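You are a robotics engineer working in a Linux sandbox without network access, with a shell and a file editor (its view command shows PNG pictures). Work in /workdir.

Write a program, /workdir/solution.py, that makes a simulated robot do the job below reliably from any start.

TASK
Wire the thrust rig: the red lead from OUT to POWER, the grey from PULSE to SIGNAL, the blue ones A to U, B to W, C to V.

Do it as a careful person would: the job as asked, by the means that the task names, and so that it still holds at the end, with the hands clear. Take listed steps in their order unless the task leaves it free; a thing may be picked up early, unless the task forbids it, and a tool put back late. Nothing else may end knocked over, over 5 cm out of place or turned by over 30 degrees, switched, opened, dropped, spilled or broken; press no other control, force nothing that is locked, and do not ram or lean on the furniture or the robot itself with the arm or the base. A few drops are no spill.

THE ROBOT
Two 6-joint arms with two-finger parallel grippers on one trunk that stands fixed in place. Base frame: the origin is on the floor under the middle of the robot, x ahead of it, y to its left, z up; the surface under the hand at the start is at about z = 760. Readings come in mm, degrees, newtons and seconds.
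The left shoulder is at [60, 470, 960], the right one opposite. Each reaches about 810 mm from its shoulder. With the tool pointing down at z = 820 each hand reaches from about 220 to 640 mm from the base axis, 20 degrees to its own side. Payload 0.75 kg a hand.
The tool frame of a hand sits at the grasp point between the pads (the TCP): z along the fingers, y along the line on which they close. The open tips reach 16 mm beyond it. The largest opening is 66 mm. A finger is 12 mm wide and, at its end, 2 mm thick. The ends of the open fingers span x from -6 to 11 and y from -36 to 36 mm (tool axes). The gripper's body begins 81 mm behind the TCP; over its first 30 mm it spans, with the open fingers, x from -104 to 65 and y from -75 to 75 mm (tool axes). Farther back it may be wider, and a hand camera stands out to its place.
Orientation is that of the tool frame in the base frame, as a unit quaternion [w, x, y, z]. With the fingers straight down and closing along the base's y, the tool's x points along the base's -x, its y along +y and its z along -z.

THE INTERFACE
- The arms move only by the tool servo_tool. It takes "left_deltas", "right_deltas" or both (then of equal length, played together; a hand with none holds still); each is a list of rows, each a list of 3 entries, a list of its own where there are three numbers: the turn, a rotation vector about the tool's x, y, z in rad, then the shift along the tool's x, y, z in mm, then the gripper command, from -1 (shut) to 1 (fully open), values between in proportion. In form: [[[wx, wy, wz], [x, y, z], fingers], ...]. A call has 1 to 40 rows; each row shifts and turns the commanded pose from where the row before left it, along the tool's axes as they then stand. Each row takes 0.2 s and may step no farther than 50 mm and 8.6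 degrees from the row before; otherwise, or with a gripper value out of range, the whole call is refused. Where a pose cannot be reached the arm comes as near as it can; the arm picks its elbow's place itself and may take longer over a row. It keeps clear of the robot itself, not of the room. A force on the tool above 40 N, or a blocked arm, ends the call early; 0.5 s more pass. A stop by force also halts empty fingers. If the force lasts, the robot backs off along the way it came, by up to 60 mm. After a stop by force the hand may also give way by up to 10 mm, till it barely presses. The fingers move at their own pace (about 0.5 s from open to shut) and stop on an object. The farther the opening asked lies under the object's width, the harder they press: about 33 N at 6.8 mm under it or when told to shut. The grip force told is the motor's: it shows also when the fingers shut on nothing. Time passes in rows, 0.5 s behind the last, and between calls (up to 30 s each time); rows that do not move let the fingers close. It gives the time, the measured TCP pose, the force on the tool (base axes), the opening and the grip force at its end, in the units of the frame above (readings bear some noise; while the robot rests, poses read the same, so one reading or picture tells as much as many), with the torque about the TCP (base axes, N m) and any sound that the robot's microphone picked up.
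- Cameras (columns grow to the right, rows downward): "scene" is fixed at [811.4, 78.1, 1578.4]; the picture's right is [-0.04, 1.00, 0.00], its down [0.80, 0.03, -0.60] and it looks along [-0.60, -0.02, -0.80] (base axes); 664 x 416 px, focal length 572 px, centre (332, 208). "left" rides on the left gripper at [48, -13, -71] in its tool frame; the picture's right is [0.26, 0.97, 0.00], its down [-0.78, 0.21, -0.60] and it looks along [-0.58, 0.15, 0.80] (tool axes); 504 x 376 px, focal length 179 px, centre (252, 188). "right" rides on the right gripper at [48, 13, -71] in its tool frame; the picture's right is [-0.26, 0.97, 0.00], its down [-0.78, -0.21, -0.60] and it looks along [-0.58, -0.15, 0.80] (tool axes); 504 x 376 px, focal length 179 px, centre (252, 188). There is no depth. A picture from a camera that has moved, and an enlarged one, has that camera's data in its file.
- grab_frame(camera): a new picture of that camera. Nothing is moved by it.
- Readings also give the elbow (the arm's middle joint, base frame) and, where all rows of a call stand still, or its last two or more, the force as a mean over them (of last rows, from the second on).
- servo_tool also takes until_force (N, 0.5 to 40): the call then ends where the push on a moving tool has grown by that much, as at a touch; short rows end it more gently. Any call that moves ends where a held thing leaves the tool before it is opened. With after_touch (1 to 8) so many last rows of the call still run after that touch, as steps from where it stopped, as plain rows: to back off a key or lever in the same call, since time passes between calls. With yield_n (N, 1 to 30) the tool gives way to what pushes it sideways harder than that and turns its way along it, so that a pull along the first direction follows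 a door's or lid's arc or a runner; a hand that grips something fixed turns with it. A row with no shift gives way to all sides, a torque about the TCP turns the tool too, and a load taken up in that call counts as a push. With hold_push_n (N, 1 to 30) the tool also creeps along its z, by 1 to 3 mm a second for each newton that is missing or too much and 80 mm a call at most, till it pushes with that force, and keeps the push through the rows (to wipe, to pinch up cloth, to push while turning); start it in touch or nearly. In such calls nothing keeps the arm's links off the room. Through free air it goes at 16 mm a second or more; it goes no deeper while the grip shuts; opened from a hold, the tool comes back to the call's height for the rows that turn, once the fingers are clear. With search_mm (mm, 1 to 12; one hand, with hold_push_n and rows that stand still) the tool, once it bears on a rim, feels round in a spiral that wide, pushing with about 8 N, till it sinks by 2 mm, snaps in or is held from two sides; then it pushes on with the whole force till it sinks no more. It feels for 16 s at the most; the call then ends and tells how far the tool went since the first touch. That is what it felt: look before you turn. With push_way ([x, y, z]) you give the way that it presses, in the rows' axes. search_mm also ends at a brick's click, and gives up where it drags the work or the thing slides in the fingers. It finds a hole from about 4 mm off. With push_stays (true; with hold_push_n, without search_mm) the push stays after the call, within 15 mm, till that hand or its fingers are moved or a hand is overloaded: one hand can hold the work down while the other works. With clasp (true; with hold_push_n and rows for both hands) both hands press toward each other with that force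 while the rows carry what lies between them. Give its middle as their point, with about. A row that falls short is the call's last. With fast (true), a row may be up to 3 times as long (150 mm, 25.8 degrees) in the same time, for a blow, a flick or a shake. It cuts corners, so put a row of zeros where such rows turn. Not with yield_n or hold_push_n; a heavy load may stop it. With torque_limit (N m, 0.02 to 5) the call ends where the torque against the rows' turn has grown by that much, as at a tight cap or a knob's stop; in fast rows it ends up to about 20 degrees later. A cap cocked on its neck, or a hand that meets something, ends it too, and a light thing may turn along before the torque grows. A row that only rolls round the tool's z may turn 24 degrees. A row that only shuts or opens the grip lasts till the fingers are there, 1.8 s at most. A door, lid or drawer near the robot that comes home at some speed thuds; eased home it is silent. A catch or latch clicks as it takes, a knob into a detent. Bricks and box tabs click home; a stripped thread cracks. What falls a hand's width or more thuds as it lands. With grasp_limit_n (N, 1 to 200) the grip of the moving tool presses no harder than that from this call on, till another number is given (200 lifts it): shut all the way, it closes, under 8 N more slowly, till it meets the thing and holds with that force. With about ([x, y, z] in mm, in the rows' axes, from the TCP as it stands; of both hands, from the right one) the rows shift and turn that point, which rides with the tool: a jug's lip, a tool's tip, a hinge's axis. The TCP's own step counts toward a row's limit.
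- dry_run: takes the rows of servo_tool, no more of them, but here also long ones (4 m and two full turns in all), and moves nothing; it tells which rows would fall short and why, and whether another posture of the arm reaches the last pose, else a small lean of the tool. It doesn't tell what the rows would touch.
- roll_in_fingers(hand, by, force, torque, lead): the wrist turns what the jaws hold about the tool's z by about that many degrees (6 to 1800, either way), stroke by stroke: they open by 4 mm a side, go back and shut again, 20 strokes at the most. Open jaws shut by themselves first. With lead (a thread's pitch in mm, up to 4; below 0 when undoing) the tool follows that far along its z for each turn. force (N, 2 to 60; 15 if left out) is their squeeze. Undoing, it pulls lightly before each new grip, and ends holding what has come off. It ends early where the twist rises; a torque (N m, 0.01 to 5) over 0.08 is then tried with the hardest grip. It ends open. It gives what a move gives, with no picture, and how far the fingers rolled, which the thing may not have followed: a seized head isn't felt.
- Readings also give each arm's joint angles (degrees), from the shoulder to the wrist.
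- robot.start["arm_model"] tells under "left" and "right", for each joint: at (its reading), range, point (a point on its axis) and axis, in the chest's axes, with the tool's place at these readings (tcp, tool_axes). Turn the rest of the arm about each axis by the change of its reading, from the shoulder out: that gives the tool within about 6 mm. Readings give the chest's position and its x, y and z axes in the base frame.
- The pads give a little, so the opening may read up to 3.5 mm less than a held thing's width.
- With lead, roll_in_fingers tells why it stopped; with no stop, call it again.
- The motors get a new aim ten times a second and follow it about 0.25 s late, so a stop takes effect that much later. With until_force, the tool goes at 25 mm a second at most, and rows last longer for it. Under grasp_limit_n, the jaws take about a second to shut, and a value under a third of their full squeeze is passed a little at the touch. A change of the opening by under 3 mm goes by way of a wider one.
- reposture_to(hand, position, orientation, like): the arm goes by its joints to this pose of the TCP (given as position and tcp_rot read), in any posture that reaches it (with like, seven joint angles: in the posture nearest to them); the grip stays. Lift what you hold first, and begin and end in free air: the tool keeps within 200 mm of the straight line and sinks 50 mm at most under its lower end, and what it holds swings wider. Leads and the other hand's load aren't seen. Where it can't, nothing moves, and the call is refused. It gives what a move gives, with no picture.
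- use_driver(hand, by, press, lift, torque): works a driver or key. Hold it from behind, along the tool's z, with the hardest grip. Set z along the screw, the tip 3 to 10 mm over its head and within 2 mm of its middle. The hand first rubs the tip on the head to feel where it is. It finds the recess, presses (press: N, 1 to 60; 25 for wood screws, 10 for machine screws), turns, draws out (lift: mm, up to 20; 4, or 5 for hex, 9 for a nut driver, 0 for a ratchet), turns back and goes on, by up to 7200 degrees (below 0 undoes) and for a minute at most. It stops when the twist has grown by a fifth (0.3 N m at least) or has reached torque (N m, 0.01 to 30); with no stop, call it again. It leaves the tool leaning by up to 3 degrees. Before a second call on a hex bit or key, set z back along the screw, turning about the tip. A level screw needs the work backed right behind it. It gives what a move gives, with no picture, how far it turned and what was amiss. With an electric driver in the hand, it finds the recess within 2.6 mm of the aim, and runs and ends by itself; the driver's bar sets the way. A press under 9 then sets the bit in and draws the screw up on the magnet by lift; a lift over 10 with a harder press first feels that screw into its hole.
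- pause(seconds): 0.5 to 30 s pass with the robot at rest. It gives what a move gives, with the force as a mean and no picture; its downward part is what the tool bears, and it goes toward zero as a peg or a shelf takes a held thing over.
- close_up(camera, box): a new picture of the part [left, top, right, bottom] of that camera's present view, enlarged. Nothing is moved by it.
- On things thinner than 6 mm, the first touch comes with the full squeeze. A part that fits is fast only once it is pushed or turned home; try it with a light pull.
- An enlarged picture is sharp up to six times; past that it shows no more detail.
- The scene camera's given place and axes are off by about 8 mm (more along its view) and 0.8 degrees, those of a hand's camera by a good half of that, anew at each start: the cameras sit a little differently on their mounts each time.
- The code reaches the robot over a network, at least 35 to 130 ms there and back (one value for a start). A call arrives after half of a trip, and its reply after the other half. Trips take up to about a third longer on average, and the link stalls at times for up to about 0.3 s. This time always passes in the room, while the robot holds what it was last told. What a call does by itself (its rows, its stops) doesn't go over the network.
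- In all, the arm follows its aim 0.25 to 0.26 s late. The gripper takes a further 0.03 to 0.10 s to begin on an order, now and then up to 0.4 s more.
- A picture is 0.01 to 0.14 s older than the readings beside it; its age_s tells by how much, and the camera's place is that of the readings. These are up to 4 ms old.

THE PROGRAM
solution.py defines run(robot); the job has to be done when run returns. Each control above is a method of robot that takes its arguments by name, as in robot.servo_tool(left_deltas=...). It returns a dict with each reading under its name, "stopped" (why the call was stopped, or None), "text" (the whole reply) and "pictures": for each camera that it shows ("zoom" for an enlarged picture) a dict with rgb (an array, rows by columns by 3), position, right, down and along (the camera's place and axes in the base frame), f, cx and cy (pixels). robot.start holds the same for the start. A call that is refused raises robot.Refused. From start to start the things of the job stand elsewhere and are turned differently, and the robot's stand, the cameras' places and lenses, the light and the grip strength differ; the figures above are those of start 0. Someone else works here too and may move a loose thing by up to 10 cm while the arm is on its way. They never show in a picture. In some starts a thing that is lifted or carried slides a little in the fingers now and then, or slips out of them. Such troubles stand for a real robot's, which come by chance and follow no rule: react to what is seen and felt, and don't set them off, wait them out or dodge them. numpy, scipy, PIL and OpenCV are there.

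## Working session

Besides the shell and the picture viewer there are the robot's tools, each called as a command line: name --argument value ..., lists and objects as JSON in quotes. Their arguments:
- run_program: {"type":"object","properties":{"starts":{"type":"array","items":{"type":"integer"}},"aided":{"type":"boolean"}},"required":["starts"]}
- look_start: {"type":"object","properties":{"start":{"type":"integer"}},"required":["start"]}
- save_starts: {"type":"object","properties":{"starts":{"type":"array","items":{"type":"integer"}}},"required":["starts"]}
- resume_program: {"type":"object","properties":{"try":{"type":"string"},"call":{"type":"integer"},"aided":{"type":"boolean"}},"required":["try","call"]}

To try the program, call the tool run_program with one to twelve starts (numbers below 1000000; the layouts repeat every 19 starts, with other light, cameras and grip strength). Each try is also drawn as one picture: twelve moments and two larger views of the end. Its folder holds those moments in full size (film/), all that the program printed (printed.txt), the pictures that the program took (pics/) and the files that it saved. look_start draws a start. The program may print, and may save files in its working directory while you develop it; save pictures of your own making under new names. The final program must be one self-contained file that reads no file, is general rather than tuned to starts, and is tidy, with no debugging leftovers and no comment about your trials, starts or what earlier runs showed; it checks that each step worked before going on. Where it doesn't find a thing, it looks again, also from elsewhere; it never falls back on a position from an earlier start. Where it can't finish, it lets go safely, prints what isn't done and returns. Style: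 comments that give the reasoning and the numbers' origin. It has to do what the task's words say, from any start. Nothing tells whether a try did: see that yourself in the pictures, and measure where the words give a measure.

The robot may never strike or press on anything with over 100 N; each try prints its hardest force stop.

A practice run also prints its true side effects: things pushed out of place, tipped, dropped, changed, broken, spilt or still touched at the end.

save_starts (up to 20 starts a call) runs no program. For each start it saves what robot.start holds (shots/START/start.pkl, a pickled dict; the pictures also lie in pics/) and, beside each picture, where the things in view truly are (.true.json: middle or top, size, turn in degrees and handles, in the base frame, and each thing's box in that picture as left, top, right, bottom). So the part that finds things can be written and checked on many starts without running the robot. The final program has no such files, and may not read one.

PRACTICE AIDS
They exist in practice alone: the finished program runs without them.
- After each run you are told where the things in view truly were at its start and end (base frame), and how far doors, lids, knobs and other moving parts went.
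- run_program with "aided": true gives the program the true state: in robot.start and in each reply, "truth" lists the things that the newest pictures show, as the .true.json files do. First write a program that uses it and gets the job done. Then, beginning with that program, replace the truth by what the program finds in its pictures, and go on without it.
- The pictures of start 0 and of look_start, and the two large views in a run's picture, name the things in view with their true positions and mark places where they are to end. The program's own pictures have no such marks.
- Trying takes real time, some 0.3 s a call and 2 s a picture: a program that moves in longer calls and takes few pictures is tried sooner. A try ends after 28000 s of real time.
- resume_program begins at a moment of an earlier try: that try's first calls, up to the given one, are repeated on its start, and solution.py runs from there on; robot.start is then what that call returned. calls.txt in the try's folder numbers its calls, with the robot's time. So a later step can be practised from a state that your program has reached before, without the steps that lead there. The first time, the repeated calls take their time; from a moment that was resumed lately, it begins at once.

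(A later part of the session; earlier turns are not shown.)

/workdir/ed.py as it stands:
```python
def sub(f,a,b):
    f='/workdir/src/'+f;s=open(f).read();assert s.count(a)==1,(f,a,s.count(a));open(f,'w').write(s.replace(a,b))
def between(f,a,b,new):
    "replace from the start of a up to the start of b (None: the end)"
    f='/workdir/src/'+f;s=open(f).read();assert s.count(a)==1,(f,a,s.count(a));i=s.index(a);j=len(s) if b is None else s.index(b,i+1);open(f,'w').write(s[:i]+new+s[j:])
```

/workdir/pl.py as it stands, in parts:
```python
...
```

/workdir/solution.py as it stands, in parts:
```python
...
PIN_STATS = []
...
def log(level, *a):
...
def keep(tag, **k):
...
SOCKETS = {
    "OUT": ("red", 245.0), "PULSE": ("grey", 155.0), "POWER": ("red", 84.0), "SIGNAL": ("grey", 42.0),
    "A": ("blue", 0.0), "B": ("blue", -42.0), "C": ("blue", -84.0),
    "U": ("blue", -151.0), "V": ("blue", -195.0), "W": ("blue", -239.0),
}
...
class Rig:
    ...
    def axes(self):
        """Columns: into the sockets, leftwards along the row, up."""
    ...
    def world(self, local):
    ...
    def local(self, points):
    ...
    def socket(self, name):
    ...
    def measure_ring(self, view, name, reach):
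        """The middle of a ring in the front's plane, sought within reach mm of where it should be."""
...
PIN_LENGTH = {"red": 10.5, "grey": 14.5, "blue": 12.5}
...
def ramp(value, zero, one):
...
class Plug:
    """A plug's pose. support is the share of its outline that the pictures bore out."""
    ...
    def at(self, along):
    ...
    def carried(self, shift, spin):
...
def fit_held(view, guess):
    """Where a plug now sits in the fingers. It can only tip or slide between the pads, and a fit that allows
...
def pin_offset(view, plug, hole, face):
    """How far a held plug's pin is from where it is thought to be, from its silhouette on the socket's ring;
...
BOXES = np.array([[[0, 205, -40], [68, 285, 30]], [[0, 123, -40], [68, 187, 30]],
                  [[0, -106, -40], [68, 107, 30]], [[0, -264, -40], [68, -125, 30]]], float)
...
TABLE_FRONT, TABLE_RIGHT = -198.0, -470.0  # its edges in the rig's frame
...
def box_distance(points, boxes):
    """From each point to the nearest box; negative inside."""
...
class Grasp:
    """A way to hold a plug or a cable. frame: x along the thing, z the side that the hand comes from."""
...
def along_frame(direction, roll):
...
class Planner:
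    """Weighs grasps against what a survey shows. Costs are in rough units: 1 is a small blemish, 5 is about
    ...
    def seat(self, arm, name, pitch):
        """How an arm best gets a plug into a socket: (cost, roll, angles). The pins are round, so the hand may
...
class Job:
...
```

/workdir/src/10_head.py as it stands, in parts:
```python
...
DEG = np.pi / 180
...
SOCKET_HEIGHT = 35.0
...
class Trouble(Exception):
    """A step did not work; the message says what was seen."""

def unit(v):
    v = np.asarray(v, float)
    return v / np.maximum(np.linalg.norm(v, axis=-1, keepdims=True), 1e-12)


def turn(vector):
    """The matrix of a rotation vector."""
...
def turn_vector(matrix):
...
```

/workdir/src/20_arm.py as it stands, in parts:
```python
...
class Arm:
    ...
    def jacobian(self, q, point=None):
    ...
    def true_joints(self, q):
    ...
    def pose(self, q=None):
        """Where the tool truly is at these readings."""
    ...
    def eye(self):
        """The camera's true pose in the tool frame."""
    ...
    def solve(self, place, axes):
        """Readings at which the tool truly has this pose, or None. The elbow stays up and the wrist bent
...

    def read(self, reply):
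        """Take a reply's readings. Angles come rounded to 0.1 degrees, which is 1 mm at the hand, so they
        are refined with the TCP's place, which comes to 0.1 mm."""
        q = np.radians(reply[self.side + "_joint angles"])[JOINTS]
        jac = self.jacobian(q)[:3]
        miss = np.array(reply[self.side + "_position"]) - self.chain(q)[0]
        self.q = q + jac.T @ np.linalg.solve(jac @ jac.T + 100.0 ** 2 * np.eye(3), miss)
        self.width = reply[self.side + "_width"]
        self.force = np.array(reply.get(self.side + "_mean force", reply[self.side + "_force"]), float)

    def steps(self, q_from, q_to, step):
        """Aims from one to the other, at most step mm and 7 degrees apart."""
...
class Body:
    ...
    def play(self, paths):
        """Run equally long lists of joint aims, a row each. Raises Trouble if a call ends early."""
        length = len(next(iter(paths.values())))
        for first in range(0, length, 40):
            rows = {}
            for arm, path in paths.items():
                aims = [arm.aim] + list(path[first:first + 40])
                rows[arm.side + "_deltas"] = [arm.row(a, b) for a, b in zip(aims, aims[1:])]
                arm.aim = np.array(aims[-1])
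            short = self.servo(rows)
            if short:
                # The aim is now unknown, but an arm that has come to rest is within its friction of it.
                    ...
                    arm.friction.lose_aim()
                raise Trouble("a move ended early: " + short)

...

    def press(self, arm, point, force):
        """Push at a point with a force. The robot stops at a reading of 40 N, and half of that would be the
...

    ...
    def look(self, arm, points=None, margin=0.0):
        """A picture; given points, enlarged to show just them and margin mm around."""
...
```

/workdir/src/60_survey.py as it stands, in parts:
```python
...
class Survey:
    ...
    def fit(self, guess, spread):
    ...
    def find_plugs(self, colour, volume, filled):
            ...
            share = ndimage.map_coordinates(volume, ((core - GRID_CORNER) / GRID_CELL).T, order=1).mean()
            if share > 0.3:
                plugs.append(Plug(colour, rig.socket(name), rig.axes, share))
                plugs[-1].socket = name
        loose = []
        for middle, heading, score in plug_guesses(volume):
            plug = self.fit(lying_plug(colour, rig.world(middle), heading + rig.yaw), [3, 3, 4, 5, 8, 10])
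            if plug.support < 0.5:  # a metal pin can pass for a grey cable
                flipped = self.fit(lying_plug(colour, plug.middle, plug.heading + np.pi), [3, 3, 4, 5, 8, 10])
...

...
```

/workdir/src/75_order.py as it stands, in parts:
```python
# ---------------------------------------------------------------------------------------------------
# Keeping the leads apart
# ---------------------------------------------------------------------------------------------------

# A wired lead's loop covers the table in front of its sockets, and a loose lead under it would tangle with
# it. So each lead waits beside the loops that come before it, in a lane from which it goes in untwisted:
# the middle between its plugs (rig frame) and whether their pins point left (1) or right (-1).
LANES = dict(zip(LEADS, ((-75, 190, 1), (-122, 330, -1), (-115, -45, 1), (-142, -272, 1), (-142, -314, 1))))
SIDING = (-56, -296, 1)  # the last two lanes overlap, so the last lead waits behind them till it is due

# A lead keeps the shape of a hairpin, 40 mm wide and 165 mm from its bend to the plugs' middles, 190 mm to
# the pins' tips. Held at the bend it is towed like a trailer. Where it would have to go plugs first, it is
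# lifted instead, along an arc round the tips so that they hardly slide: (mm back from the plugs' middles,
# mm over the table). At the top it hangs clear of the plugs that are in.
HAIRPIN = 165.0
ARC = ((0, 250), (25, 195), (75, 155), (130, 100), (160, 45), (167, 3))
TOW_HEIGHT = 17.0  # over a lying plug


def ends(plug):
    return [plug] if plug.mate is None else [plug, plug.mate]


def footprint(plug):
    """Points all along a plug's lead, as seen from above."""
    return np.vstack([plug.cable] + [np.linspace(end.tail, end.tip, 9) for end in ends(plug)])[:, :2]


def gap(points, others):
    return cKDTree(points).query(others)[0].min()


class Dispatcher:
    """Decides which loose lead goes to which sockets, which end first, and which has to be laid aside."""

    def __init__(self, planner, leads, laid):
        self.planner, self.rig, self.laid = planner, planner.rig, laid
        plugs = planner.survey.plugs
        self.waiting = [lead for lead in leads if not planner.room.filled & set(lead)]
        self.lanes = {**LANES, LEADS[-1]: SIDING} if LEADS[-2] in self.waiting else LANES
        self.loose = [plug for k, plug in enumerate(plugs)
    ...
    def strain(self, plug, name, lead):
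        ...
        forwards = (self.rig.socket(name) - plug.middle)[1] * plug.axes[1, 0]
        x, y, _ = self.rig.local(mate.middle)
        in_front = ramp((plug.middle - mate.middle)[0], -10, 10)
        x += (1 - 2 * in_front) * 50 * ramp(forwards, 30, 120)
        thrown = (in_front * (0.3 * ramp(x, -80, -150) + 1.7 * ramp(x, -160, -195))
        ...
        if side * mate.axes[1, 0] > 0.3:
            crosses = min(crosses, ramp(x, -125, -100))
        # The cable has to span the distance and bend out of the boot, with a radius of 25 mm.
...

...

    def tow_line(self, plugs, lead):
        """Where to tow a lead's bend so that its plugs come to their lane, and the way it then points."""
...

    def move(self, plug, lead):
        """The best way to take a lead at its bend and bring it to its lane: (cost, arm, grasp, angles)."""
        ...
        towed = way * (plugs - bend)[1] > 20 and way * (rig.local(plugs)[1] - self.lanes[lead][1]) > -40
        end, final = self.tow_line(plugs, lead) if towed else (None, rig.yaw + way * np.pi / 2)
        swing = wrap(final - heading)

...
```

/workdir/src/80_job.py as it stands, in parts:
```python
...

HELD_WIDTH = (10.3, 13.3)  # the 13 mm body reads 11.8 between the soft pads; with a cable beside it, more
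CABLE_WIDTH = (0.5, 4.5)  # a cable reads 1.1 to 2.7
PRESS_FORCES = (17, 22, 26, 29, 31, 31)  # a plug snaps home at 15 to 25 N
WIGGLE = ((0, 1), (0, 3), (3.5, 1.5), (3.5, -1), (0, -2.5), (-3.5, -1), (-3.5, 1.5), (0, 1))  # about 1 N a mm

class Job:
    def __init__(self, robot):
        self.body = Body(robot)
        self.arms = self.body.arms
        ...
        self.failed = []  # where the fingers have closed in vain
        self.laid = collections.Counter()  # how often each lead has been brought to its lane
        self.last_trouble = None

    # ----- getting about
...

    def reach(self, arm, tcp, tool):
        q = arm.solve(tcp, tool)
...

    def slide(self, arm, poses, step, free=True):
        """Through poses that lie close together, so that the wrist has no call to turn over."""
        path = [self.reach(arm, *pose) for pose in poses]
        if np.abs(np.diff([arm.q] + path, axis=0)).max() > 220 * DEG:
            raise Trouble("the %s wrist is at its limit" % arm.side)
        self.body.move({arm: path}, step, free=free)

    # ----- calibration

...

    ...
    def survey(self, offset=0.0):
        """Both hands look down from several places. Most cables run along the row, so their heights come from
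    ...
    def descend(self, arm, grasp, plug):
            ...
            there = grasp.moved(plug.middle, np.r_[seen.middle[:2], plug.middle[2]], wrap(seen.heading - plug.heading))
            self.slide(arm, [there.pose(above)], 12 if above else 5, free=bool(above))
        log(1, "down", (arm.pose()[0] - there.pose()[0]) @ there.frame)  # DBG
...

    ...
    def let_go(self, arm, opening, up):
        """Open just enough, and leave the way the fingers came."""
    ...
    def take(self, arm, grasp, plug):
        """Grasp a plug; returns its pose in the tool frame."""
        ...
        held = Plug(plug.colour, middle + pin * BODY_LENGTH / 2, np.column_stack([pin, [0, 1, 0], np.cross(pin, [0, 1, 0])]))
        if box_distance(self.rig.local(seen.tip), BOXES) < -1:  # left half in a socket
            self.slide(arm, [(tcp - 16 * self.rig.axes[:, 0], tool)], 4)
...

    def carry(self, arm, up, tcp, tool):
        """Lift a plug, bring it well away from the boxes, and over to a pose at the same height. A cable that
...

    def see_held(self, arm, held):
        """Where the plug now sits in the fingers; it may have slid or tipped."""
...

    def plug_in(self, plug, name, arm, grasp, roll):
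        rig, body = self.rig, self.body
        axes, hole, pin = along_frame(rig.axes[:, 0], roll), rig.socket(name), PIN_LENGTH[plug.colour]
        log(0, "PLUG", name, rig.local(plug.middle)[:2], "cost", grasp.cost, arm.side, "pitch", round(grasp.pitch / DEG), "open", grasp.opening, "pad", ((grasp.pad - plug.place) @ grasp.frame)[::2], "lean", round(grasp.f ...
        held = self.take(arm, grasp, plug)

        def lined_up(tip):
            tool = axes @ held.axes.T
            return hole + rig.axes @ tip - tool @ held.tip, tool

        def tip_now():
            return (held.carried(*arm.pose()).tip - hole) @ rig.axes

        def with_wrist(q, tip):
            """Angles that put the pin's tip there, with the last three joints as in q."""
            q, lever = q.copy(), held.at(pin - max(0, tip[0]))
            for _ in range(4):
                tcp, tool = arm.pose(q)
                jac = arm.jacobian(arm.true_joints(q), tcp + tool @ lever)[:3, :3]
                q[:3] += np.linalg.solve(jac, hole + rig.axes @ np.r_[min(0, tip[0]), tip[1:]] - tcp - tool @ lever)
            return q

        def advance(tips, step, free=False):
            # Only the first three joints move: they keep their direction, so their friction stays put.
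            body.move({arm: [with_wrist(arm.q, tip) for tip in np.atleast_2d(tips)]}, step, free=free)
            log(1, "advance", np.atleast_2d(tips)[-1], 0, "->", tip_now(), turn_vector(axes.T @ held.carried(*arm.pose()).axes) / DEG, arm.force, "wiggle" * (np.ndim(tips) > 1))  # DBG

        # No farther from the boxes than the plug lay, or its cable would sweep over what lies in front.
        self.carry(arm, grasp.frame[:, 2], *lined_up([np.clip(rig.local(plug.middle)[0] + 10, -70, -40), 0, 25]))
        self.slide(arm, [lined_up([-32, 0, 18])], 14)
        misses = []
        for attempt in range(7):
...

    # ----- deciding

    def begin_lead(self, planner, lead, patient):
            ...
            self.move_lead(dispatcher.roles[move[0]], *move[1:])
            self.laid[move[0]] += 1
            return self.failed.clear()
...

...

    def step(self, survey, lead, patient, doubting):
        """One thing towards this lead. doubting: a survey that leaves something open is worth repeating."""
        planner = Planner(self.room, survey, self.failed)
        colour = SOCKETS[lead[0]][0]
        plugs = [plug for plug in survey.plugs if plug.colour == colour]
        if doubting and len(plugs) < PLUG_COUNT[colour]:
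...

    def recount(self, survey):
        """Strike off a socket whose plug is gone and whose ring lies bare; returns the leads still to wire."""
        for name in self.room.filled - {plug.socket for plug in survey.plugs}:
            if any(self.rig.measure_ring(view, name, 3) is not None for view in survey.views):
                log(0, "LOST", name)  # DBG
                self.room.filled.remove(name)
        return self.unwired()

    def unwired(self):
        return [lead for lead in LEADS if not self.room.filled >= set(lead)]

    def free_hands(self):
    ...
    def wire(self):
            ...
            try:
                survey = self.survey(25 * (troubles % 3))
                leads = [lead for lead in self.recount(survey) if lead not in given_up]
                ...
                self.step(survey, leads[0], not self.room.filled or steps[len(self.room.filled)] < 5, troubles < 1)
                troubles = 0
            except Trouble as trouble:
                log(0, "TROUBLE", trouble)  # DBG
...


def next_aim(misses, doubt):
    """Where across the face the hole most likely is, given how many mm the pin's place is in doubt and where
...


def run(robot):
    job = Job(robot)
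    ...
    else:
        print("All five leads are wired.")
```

```bash
cd /workdir && cat > /tmp/e.py <<'E'
import sys,re;sys.path.insert(0,'/workdir')
from ed import *
f='75_order.py'
sub(f,"(-142, -272, 1), (-142, -314, 1)","(-138, -272, 1), (-138, -314, 1)")
sub(f,"SIDING = (-56,","SIDING = (-53,")
between(f,"    def tow_line","    def move(",'''    def tow_line(self, plugs, bend, lead):
        """Where to tow a lead's bend so that its plugs come to their lane, and the way it then points."""
        x, y, way = self.lanes[lead]
        now = self.rig.local(plugs)
        travel = max(way * (now[1] - y), 35)
        end_y = max(now[1] - way * (travel + HAIRPIN), TABLE_RIGHT + 12)
        end_x = np.clip(x + HAIRPIN * np.clip((x - now[0]) / travel, -0.35, 0.35), TABLE_FRONT + 25, -45 if end_y > -330 else -10)
        end = self.rig.world([end_x, end_y, -SOCKET_HEIGHT])
        # A trailer swings in behind its hitch along a tractrix.
        course, trailer = (np.arctan2(line[1], line[0]) for line in (bend - end, plugs - bend))
        return end, course + 2 * np.arctan(np.tan((trailer - course) / 2) * np.exp(-np.linalg.norm(bend - end) / HAIRPIN))

''')
sub(f,"self.tow_line(plugs, lead)","self.tow_line(plugs, bend, lead)")

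# ---- survey: how far the plugs that are in stand out
f='60_survey.py'
between(f,"            if share > 0.3:","        loose = []",'''            if share > 0.3:
                # It went in at some roll, and a tug on its cable may have drawn it out by a few millimetres.
                guesses = [Plug(colour, rig.socket(name) - out * rig.axes[:, 0], rig.axes @ turn([roll * DEG, 0, 0]))
                           for out in (0, 6) for roll in (-30, 0, 30)]
                plugs.append(max((self.fit(guess, [4, 0.7, 0.7, 15, 1, 1]) for guess in guesses), key=lambda fit: fit.support))
                plugs[-1].socket = name
''')

# ---- arm / body
f='20_arm.py'
sub(f,"    def read(self, reply):",'''    def reach(self, place, axes):
        q = self.solve(place, axes)
        if q is None:
            raise Trouble("the %s arm does not reach %s" % (self.side, np.round(place)))
        return q

    def read(self, reply):''')
sub(f,"    def press(self, arm",'''    def slide(self, arm, poses, step, free=True):
        """Through poses that lie close together, so that the wrist has no call to turn over."""
        path = [arm.reach(*pose) for pose in poses]
        if np.abs(np.diff([arm.q] + path, axis=0)).max() > 220 * DEG:
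            raise Trouble("the %s wrist is at its limit" % arm.side)
        self.move({arm: path}, step, free=free)

    def press(self, arm''')

open('src/78_insert.py','w').write('''# ---------------------------------------------------------------------------------------------------
# Putting a plug in
# ---------------------------------------------------------------------------------------------------

HELD_WIDTH = (10.3, 13.3)  # the 13 mm body reads 11.8 between the soft pads; with a cable beside it, more
PRESS_FORCES = (17, 22, 26, 29, 31, 31)  # a plug snaps home at 15 to 30 N
WIGGLE = ((0, 1), (0, 3), (3.5, 1.5), (3.5, -1), (0, -2.5), (-3.5, -1), (-3.5, 1.5), (0, 1))  # about 1 N a mm


class Insertion:
    """A held plug on its way into a socket. held is its pose in the tool frame; places are those of the pin's
    tip, from the hole along the rig's axes."""

    def __init__(self, body, rig, arm, held, name, roll):
        self.body, self.rig, self.arm, self.held = body, rig, arm, held
        self.hole, self.axes, self.pin = rig.socket(name), along_frame(rig.axes[:, 0], roll), PIN_LENGTH[held.colour]
        self.misses = []
        self.name = name  # DBG
        body.heard = ""

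    def tip(self):
        return (self.held.carried(*self.arm.pose()).tip - self.hole) @ self.rig.axes

    def lined_up(self, tip):
        tool = self.axes @ self.held.axes.T
        return self.hole + self.rig.axes @ tip - tool @ self.held.tip, tool

    def with_wrist(self, q, tip):
        """Angles that put the pin's tip there, with the last three joints as in q."""
        arm, q, lever = self.arm, q.copy(), self.held.at(self.pin - max(0, tip[0]))
        for _ in range(4):
            tcp, tool = arm.pose(q)
            jac = arm.jacobian(arm.true_joints(q), tcp + tool @ lever)[:3, :3]
            q[:3] += np.linalg.solve(jac, self.hole + self.rig.axes @ np.r_[min(0, tip[0]), tip[1:]] - tcp - tool @ lever)
        return q

    def advance(self, tips, step, free=False):
        """Only the first three joints move: they keep their direction, so their friction stays put."""
        self.body.move({self.arm: [self.with_wrist(self.arm.q, tip) for tip in np.atleast_2d(tips)]}, step, free=free)
        log(1, "advance", np.atleast_2d(tips)[-1], 0, "->", self.tip(), turn_vector(self.axes.T @ self.held.carried(*self.arm.pose()).axes) / DEG, self.arm.force, "wiggle" * (np.ndim(tips) > 1))  # DBG

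    def see_held(self):
        """Find where the plug now sits in the fingers; it may have slid or tipped."""
        view = self.body.look(self.arm, self.held.carried(*self.arm.pose()).at(-12), 20)
        guess = self.held.carried(view.tcp, view.tool)
        seen = fit_held(view, guess)
        keep("held", v=view, g=guess, f=seen)  # DBG
        log(1, "held", (seen.tip - guess.tip) @ guess.axes, turn_vector(guess.axes.T @ seen.axes) / DEG, seen.support, self.arm.width)  # DBG
        self.held = seen.carried(-view.tool.T @ view.tcp, view.tool.T)

    def take_aim(self):
        """Bring the pin to 5 mm before the hole, look, and return where across the face to go on."""
        body, arm = self.body, self.arm
        body.slide(arm, [self.lined_up([-23, 0, 2])], 12)
        self.see_held()
        # The wrist is set so that the pin is straight when it is deep in, where it would otherwise jam.
        body.move({arm: self.with_wrist(arm.reach(*self.lined_up([self.pin - 4, 0, 0])), [-15, 0, 0])}, 5)
        self.advance([-8.5, 0, 0], 3, free=True)
        self.advance([-5, 0, 0], 2, free=True)
        view = body.look(arm, self.hole, 14)
        offset = pin_offset(view, self.held.carried(view.tcp, view.tool), self.hole, self.rig.axes[:, 1:].T)
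        keep("near", v=view, g=self.held.carried(view.tcp, view.tool), name=self.name)  # DBG
        log(1, "pin", None if offset is None else offset @ self.rig.axes, PIN_STATS)  # DBG
        if offset is not None:
            self.held = self.held.carried(view.tool.T @ np.clip(0.9 * offset, -2, 2), np.eye(3))
        # The likeliest place of the hole, given how many mm the pin's place is in doubt and where it has
        # already stubbed. A pin finds its hole from about a millimetre off.
        places = np.stack(np.meshgrid(*[np.arange(-4, 4.1, 0.2)] * 2), -1)
        chance = (1 + ((places / (1.1 if offset is None else 0.5) / [0.8, 1.2]) ** 2).sum(2) / 4) ** -2.5
        for miss in self.misses:
            chance *= 1 - 0.85 * np.exp(-((places - miss) ** 2).sum(2) / 2)
        return places.reshape(-1, 2)[ndimage.gaussian_filter(chance, 2).argmax()]

    def enter(self, aim):
        """Feel for the hole there; returns whether the pin is in it."""
        for short in (-3, -1.2):
            self.advance(np.r_[short, aim], 2, free=True)
        self.advance(np.r_[4, aim], 1.5)
        self.misses.append(self.tip()[1:])
        if self.tip()[0] < 2.8:  # pushed to all sides in turn, a pin that is on the hole's chamfer slides in
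            self.advance([np.r_[6, aim + aside] for aside in WIGGLE], 2.5)
        if self.tip()[0] > 1.8:
            self.advance(np.r_[8, aim], 2)
        return self.tip()[0] > 4.2

    def push(self, aim):
        """On to the end, and ever harder till it snaps."""
        self.advance(np.r_[self.pin - 1, aim], 3)
        for force in PRESS_FORCES:
            self.body.press(self.arm, self.hole, force * self.rig.axes[:, 0])
            log(1, "advance", np.r_[self.pin + 1, aim], force, "->", self.tip(), turn_vector(self.axes.T @ self.held.carried(*self.arm.pose()).axes) / DEG, self.arm.force, self.body.heard)  # DBG
            if self.snapped():
                return

    def snapped(self):
        """A plug snaps as it comes home and pops as it is drawn out."""
        return self.body.heard.rfind("snap") > self.body.heard.rfind("pop")

    def run(self):
        for attempt in range(7):
            if self.arm.width < HELD_WIDTH[0]:
                raise Trouble("the plug has slipped from the fingers")
            try:
                if self.tip()[0] > -8:
                    keep("near", v=self.body.look(self.arm, self.hole, 14), g=self.held.carried(*self.arm.pose()), name=self.name + " miss")  # DBG
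                    self.advance(np.r_[-8, self.tip()[1:]], 4)
                aim = self.take_aim()
                if self.enter(aim):
                    self.misses.pop()
                    self.push(aim)
            except Stopped as stop:
                log(0, "TROUBLE", stop)  # DBG
                self.misses.clear()
            if self.snapped():
                log(0, "SEATED", self.name, attempt)  # DBG
                return
        raise Trouble("the plug does not go in")
''')
sub('10_head.py','''def unit(v):''','''class Stopped(Trouble):
    """The robot ended a move early."""


def unit(v):''')
sub('20_arm.py','raise Trouble("a move ended early: "','raise Stopped("a move ended early: "')
sub('20_arm.py','Raises Trouble if a call','Raises Stopped if a call')

f='80_job.py'
between(f,"HELD_WIDTH = ","CABLE_WIDTH = ","")
between(f,"PRESS_FORCES = ","\n\nclass Job","")
between(f,"    def reach(self","    # ----- calibration","")
between(f,"def next_aim","def run(","")
between(f,"    def see_held","    # ----- deciding",'''    def plug_in(self, plug, name, arm, grasp, roll):
        log(0, "PLUG", name, self.rig.local(plug.middle)[:2], "cost", grasp.cost, arm.side, "pitch", round(grasp.pitch / DEG), "open", grasp.opening, "pad", ((grasp.pad - plug.place) @ grasp.frame)[::2], "lean", round(grasp.frame[2, 1] / DEG), "roll", round(roll / DEG))  # DBG
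        insertion = Insertion(self.body, self.rig, arm, self.take(arm, grasp, plug), name, roll)
        # No farther from the boxes than the plug lay, or its cable would sweep over what lies in front.
        self.carry(arm, grasp.frame[:, 2], *insertion.lined_up([np.clip(self.rig.local(plug.middle)[0] + 10, -70, -40), 0, 25]))
        self.body.slide(arm, [insertion.lined_up([-32, 0, 18])], 14)
        insertion.run()
        self.room.filled.add(name)
        self.failed.clear()
        self.let_go(arm, 21, insertion.axes[:, 2])

    def push_home(self, planner, plug):
        """Press in again a plug that stands out of its socket. It snaps only if it was far out."""
        name = plug.socket
        self.pushed[name] += 1
        self.room.filled.remove(name)  # it is no obstacle to its own grasp
        arm = min(self.arms, key=lambda arm: planner.seat(arm, name, 20 * DEG)[0])
        self.room.filled.add(name)
        roll = planner.seat(arm, name, 20 * DEG)[1]
        if roll is None:
            raise Trouble("the plug in %s cannot be got at" % name)
        log(0, "PUSH", name, self.rig.local(plug.place)[0], arm.side, round(roll / DEG))  # DBG
        frame = along_frame(self.rig.axes[:, 0], roll)
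        held = self.take(arm, Grasp(plug.middle - 2 * frame[:, 2], frame, 20 * DEG, 24, 0), plug)
        insertion = Insertion(self.body, self.rig, arm, held, name, roll)
        try:
            insertion.push(insertion.tip()[1:])
        finally:
            self.let_go(arm, 21, frame[:, 2])

''')
s=open('src/'+f).read()
s=s.replace("self.slide(","self.body.slide(").replace("self.reach(arm, ","arm.reach(")
open('src/'+f,'w').write(s)
sub(f,"        if box_distance(self.rig.local(seen.tip), BOXES) < -1:  # left half in a socket","        if not plug.socket and box_distance(self.rig.local(seen.tip), BOXES) < -1:  # left half in one")
sub(f,"        self.laid = collections.Counter()  # how often each lead has been brought to its lane\n","        self.laid = collections.Counter()  # how often a lead has been brought to each lane\n        self.pushed = collections.Counter()  # how often each socket's plug has been pressed in again\n")
sub(f,"self.laid[move[0]] += 1","self.laid[dispatcher.lanes[move[0]]] += 1")
sub(f,"    def step(self, survey, lead","    def step(self, planner, lead")
sub(f,"        planner = Planner(self.room, survey, self.failed)\n        colour","        colour")
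sub(f,"for plug in survey.plugs if plug.colour == colour]","for plug in planner.survey.plugs if plug.colour == colour]")
between(f,"    def recount","    def unwired",'''    def recount(self, survey):
        """Strike off a socket whose plug is gone and whose ring lies bare, and note the plugs that stand out.
        That is seen to 1 mm, seldom 3, so more is allowed of one that has been pressed in again."""
        for name in self.room.filled - {plug.socket for plug in survey.plugs}:
            if any(self.rig.measure_ring(view, name, 3) is not None for view in survey.views):
                log(0, "LOST", name)  # DBG
                self.room.filled.remove(name)
        self.proud = [plug for plug in survey.plugs
                      if plug.socket and -self.rig.local(plug.place)[0] > (3.8 if self.pushed[plug.socket] else 2.6)]

''')
sub(f,"        self.last_trouble = None\n","        self.proud = []\n        self.last_trouble = None\n")
between(f,"                survey = self.survey(25","                troubles = 0\n            except",'''                planner = Planner(self.room, self.survey(25 * (troubles % 3)), self.failed)
                self.recount(planner.survey)
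                proud = [plug for plug in self.proud if self.pushed[plug.socket] < 3]
                leads = [lead for lead in self.unwired() if lead not in given_up]
                if proud:
                    self.push_home(planner, proud[0])
                elif leads:
                    self.step(planner, leads[0], not self.room.filled or steps[len(self.room.filled)] < 5, troubles < 1)
                else:
                    break
''')
sub(f,'''    else:
        print("All five''','''    for plug in job.proud:
        print("The plug in %s is not fully home." % plug.socket)
    if not job.unwired() and not job.proud:
        print("All five''')
E
python3 /tmp/e.py && python3 build.py dbg && python3 -m pyflakes solution.py 2>&1 | head; cat lg.py; A=""; for s in 37 38 39 41 42 43 44 45 46 47 48; do c=$(grep -h "PLUG V" runs/018_start$s/log.txt | head -1 | sed 's/.*\[\([0-9]*\) [0-9]*s\].*/\1/'); A="$A 018_start$s $c"; done; python3 pl.py $A
```

```text
python3.13: No module named pyflakes
"""lg.py run-glob : terse event log"""
import sys,re,glob
for d in sorted(sum([glob.glob('runs/'+a) for a in sys.argv[1:]],[])):
    o=[]
    for l in open(d+'/log.txt'):
        m=re.match(r'0 \[(\d+) (\d+)s\] (.*)',l)
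        if not m:continue
        c,t,s=m.groups();w=s.split()
        xy=lambda:'(%d,%d)'%tuple(float(x) for x in re.search(r'\[([^\]]*)\]',s).group(1).split()[:2])
        cost=lambda:('' if float(w[w.index('cost')+1])<0.9 else 'c%.0f'%float(w[w.index('cost')+1]))
        if w[0] in('TOW','LAY','HAUL'):o.append('%s:%s-%s%s'%(c,w[0].lower(),w[1],cost()))
        elif w[0]=='PLUG':o.append('%s:%s%s%s'%(c,w[1],xy(),cost()))
        elif w[0]=='SEATED':o[-1]+='+'+('' if w[2]=='0' else 'try'+w[2])
        elif w[0]=='HARD':o.append('%s:HARD-%s%s%s'%(c,w[1],xy(),'/'.join('%.0f'%float(x) for x in s.split(']')[1].split()[:3])))
        elif w[0]=='TROUBLE':
            x=s[8:].replace('a move ended early: ','').replace('the force on the tool passed its limit','FORCE').replace('is not to be seen','unseen').replace('it is not clear which plug is meant for','unclear').replace('stopped in ','')[:44]
            x=re.sub(r' at 40.*','',x)
            if o and o[-1].rstrip('*').endswith(x+'>'):o[-1]+='*'
            else:o.append('<%s %s>'%(c,x))
        elif w[0] in('SURVEY','DUE','calibrated','first','width','cable'):pass
        elif w[0]=='real':o.append('END %ss real %d'%(t,float(w[1])))
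        else:o.append('{%s %s}'%(c,s[:60]))
    print(d[5:],' '.join(o),'\n')
018_start37 2s C(-63,-299)T0.6 -> None first 1.6 V
018_start38 2s C(-58,-295)T0.0 -> None first 2.3 V
018_start39 2s C(-45,-298)T0.0 -> None first 2.6 V
018_start41 2s C(-53,-299)T0.0 -> None first 1.0 V
018_start42 1s C(-53,-308)T0.6 -> None first 1.7 V
018_start43 1s C(-59,-299)T0.0 -> None first 1.5 V
018_start44 2s C(-56,-305)T0.6 -> None first 3.3 V
018_start45 2s C(-56,-307)T0.6 -> None first 1.8 V
018_start46 2s C(-56,-304)T0.0 -> None first 1.2 V
018_start47 2s C(-57,-298)T0.3 -> None first 1.1 V
018_start48 2s C(-63,-302)T0.6 -> None first 3.0 V
```

```bash
cd /workdir && cat > /tmp/e.py <<'E'
import sys,re;sys.path.insert(0,'/workdir')
from ed import *
f='75_order.py'
sub(f,"        x, y, _ = self.rig.local(mate.middle)\n","        lies, y, _ = self.rig.local(mate.middle)\n")
sub(f,"        x += (1 - 2 * in_front) * 50","        x = lies + (1 - 2 * in_front) * 50")
sub(f,"min(crosses, ramp(x, -125, -100))","min(crosses, ramp(max(x, lies), -125, -100))")
E
python3 /tmp/e.py && python3 build.py dbg;A=""; for s in 37 38 39 41 42 43 44 45 46 47 48; do c=$(grep -h "PLUG V" runs/018_start$s/log.txt | head -1 | sed 's/.*\[\([0-9]*\) [0-9]*s\].*/\1/'); A="$A 018_start$s $c"; done; python3 pl.py $A
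cat > exp/pull.py <<'E'
_wire=Job.wire
def wire(self):
    _wire(self)
    if self.unwired():return
    # pull one plug a little, then let the main loop mend it
    k=int(abs(self.rig.state[0])*100)%10;name=list(SOCKETS)[k];out=(4,6,8)[int(abs(self.rig.state[1])*100)%3]
    P=Planner(self.room,self.survey(),[]);plug=[p for p in P.survey.plugs if p.socket==name][0]
    push=Insertion.push
    def pull(s,aim):
        x0=s.tip()[0]
        for lead in range(4,26,2):
            s.advance(np.r_[s.tip()[0]-lead,aim],3)
            if x0-s.tip()[0]>out:break
        log(0,'PULLED',name,out,x0-s.tip()[0],s.body.heard)
    Insertion.push=pull
    try:self.push_home(P,plug)
    except Trouble as t:log(0,'TROUBLE',t)
    Insertion.push=push;self.pushed.clear()
    self.find_rig=lambda:0;self.calibrate=lambda a:0
    _wire(self)
Job.wire=wire
E
python3 - <<'E'
import ast,builtins
src=open('/workdir/solution.py').read();t=ast.parse(src)
# crude undefined-name check
import symtable
top=symtable.symtable(src,'s','exec');g={s.get_name() for s in top.get_symbols() if s.is_assigned() or s.is_imported() or s.is_namespace()}
def walk(tb):
    for s in tb.get_symbols():
        if s.is_global() and s.is_referenced() and s.get_name() not in g and not hasattr(builtins,s.get_name()):print('undefined',s.get_name(),tb.get_name())
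    for c in tb.get_children():walk(c)
walk(top)
attrs={n.attr for n in ast.walk(t) if isinstance(n,ast.Attribute) and isinstance(n.value,ast.Name) and n.value.id=='self' and isinstance(n.ctx,ast.Load)}
for c in [n for n in t.body if isinstance(n,ast.ClassDef)]:
    have={n.name for n in c.body if isinstance(n,ast.FunctionDef)}|{n.attr for n in ast.walk(c) if isinstance(n,ast.Attribute) and isinstance(n.ctx,ast.Store)}
    use={n.attr for n in ast.walk(c) if isinstance(n,ast.Attribute) and isinstance(n.value,ast.Name) and n.value.id=='self'}
    if use-have:print(c.name,use-have)
E
```

```text
018_start37 2s *C(-63,-299)T0.6 -> C first 4.5 C
018_start38 2s *C(-58,-295)T0.0 -> C first 4.9 C
018_start39 2s *C(-45,-298)T0.0 -> C first 3.8 C
018_start41 2s *C(-53,-299)T0.0 -> C first 4.1 C
018_start42 1s C(-53,-308)T0.6 -> None first 3.0 C
018_start43 2s *C(-59,-299)T0.0 -> C first 4.5 C
018_start44 2s *C(-56,-305)T0.6 -> C first 4.3 C
018_start45 2s *C(-56,-307)T0.6 -> C first 4.1 C
018_start46 1s C(-56,-304)T0.0 -> None first 3.4 C
018_start47 1s *C(-57,-298)T0.3 -> C first 4.2 C
018_start48 2s *C(-63,-302)T0.6 -> C first 4.3 C
Rig {'SPREAD', 'GUESS'}
```

```bash
cd /workdir && python3 build.py exp/pull.py
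```

```text
(no output)
```

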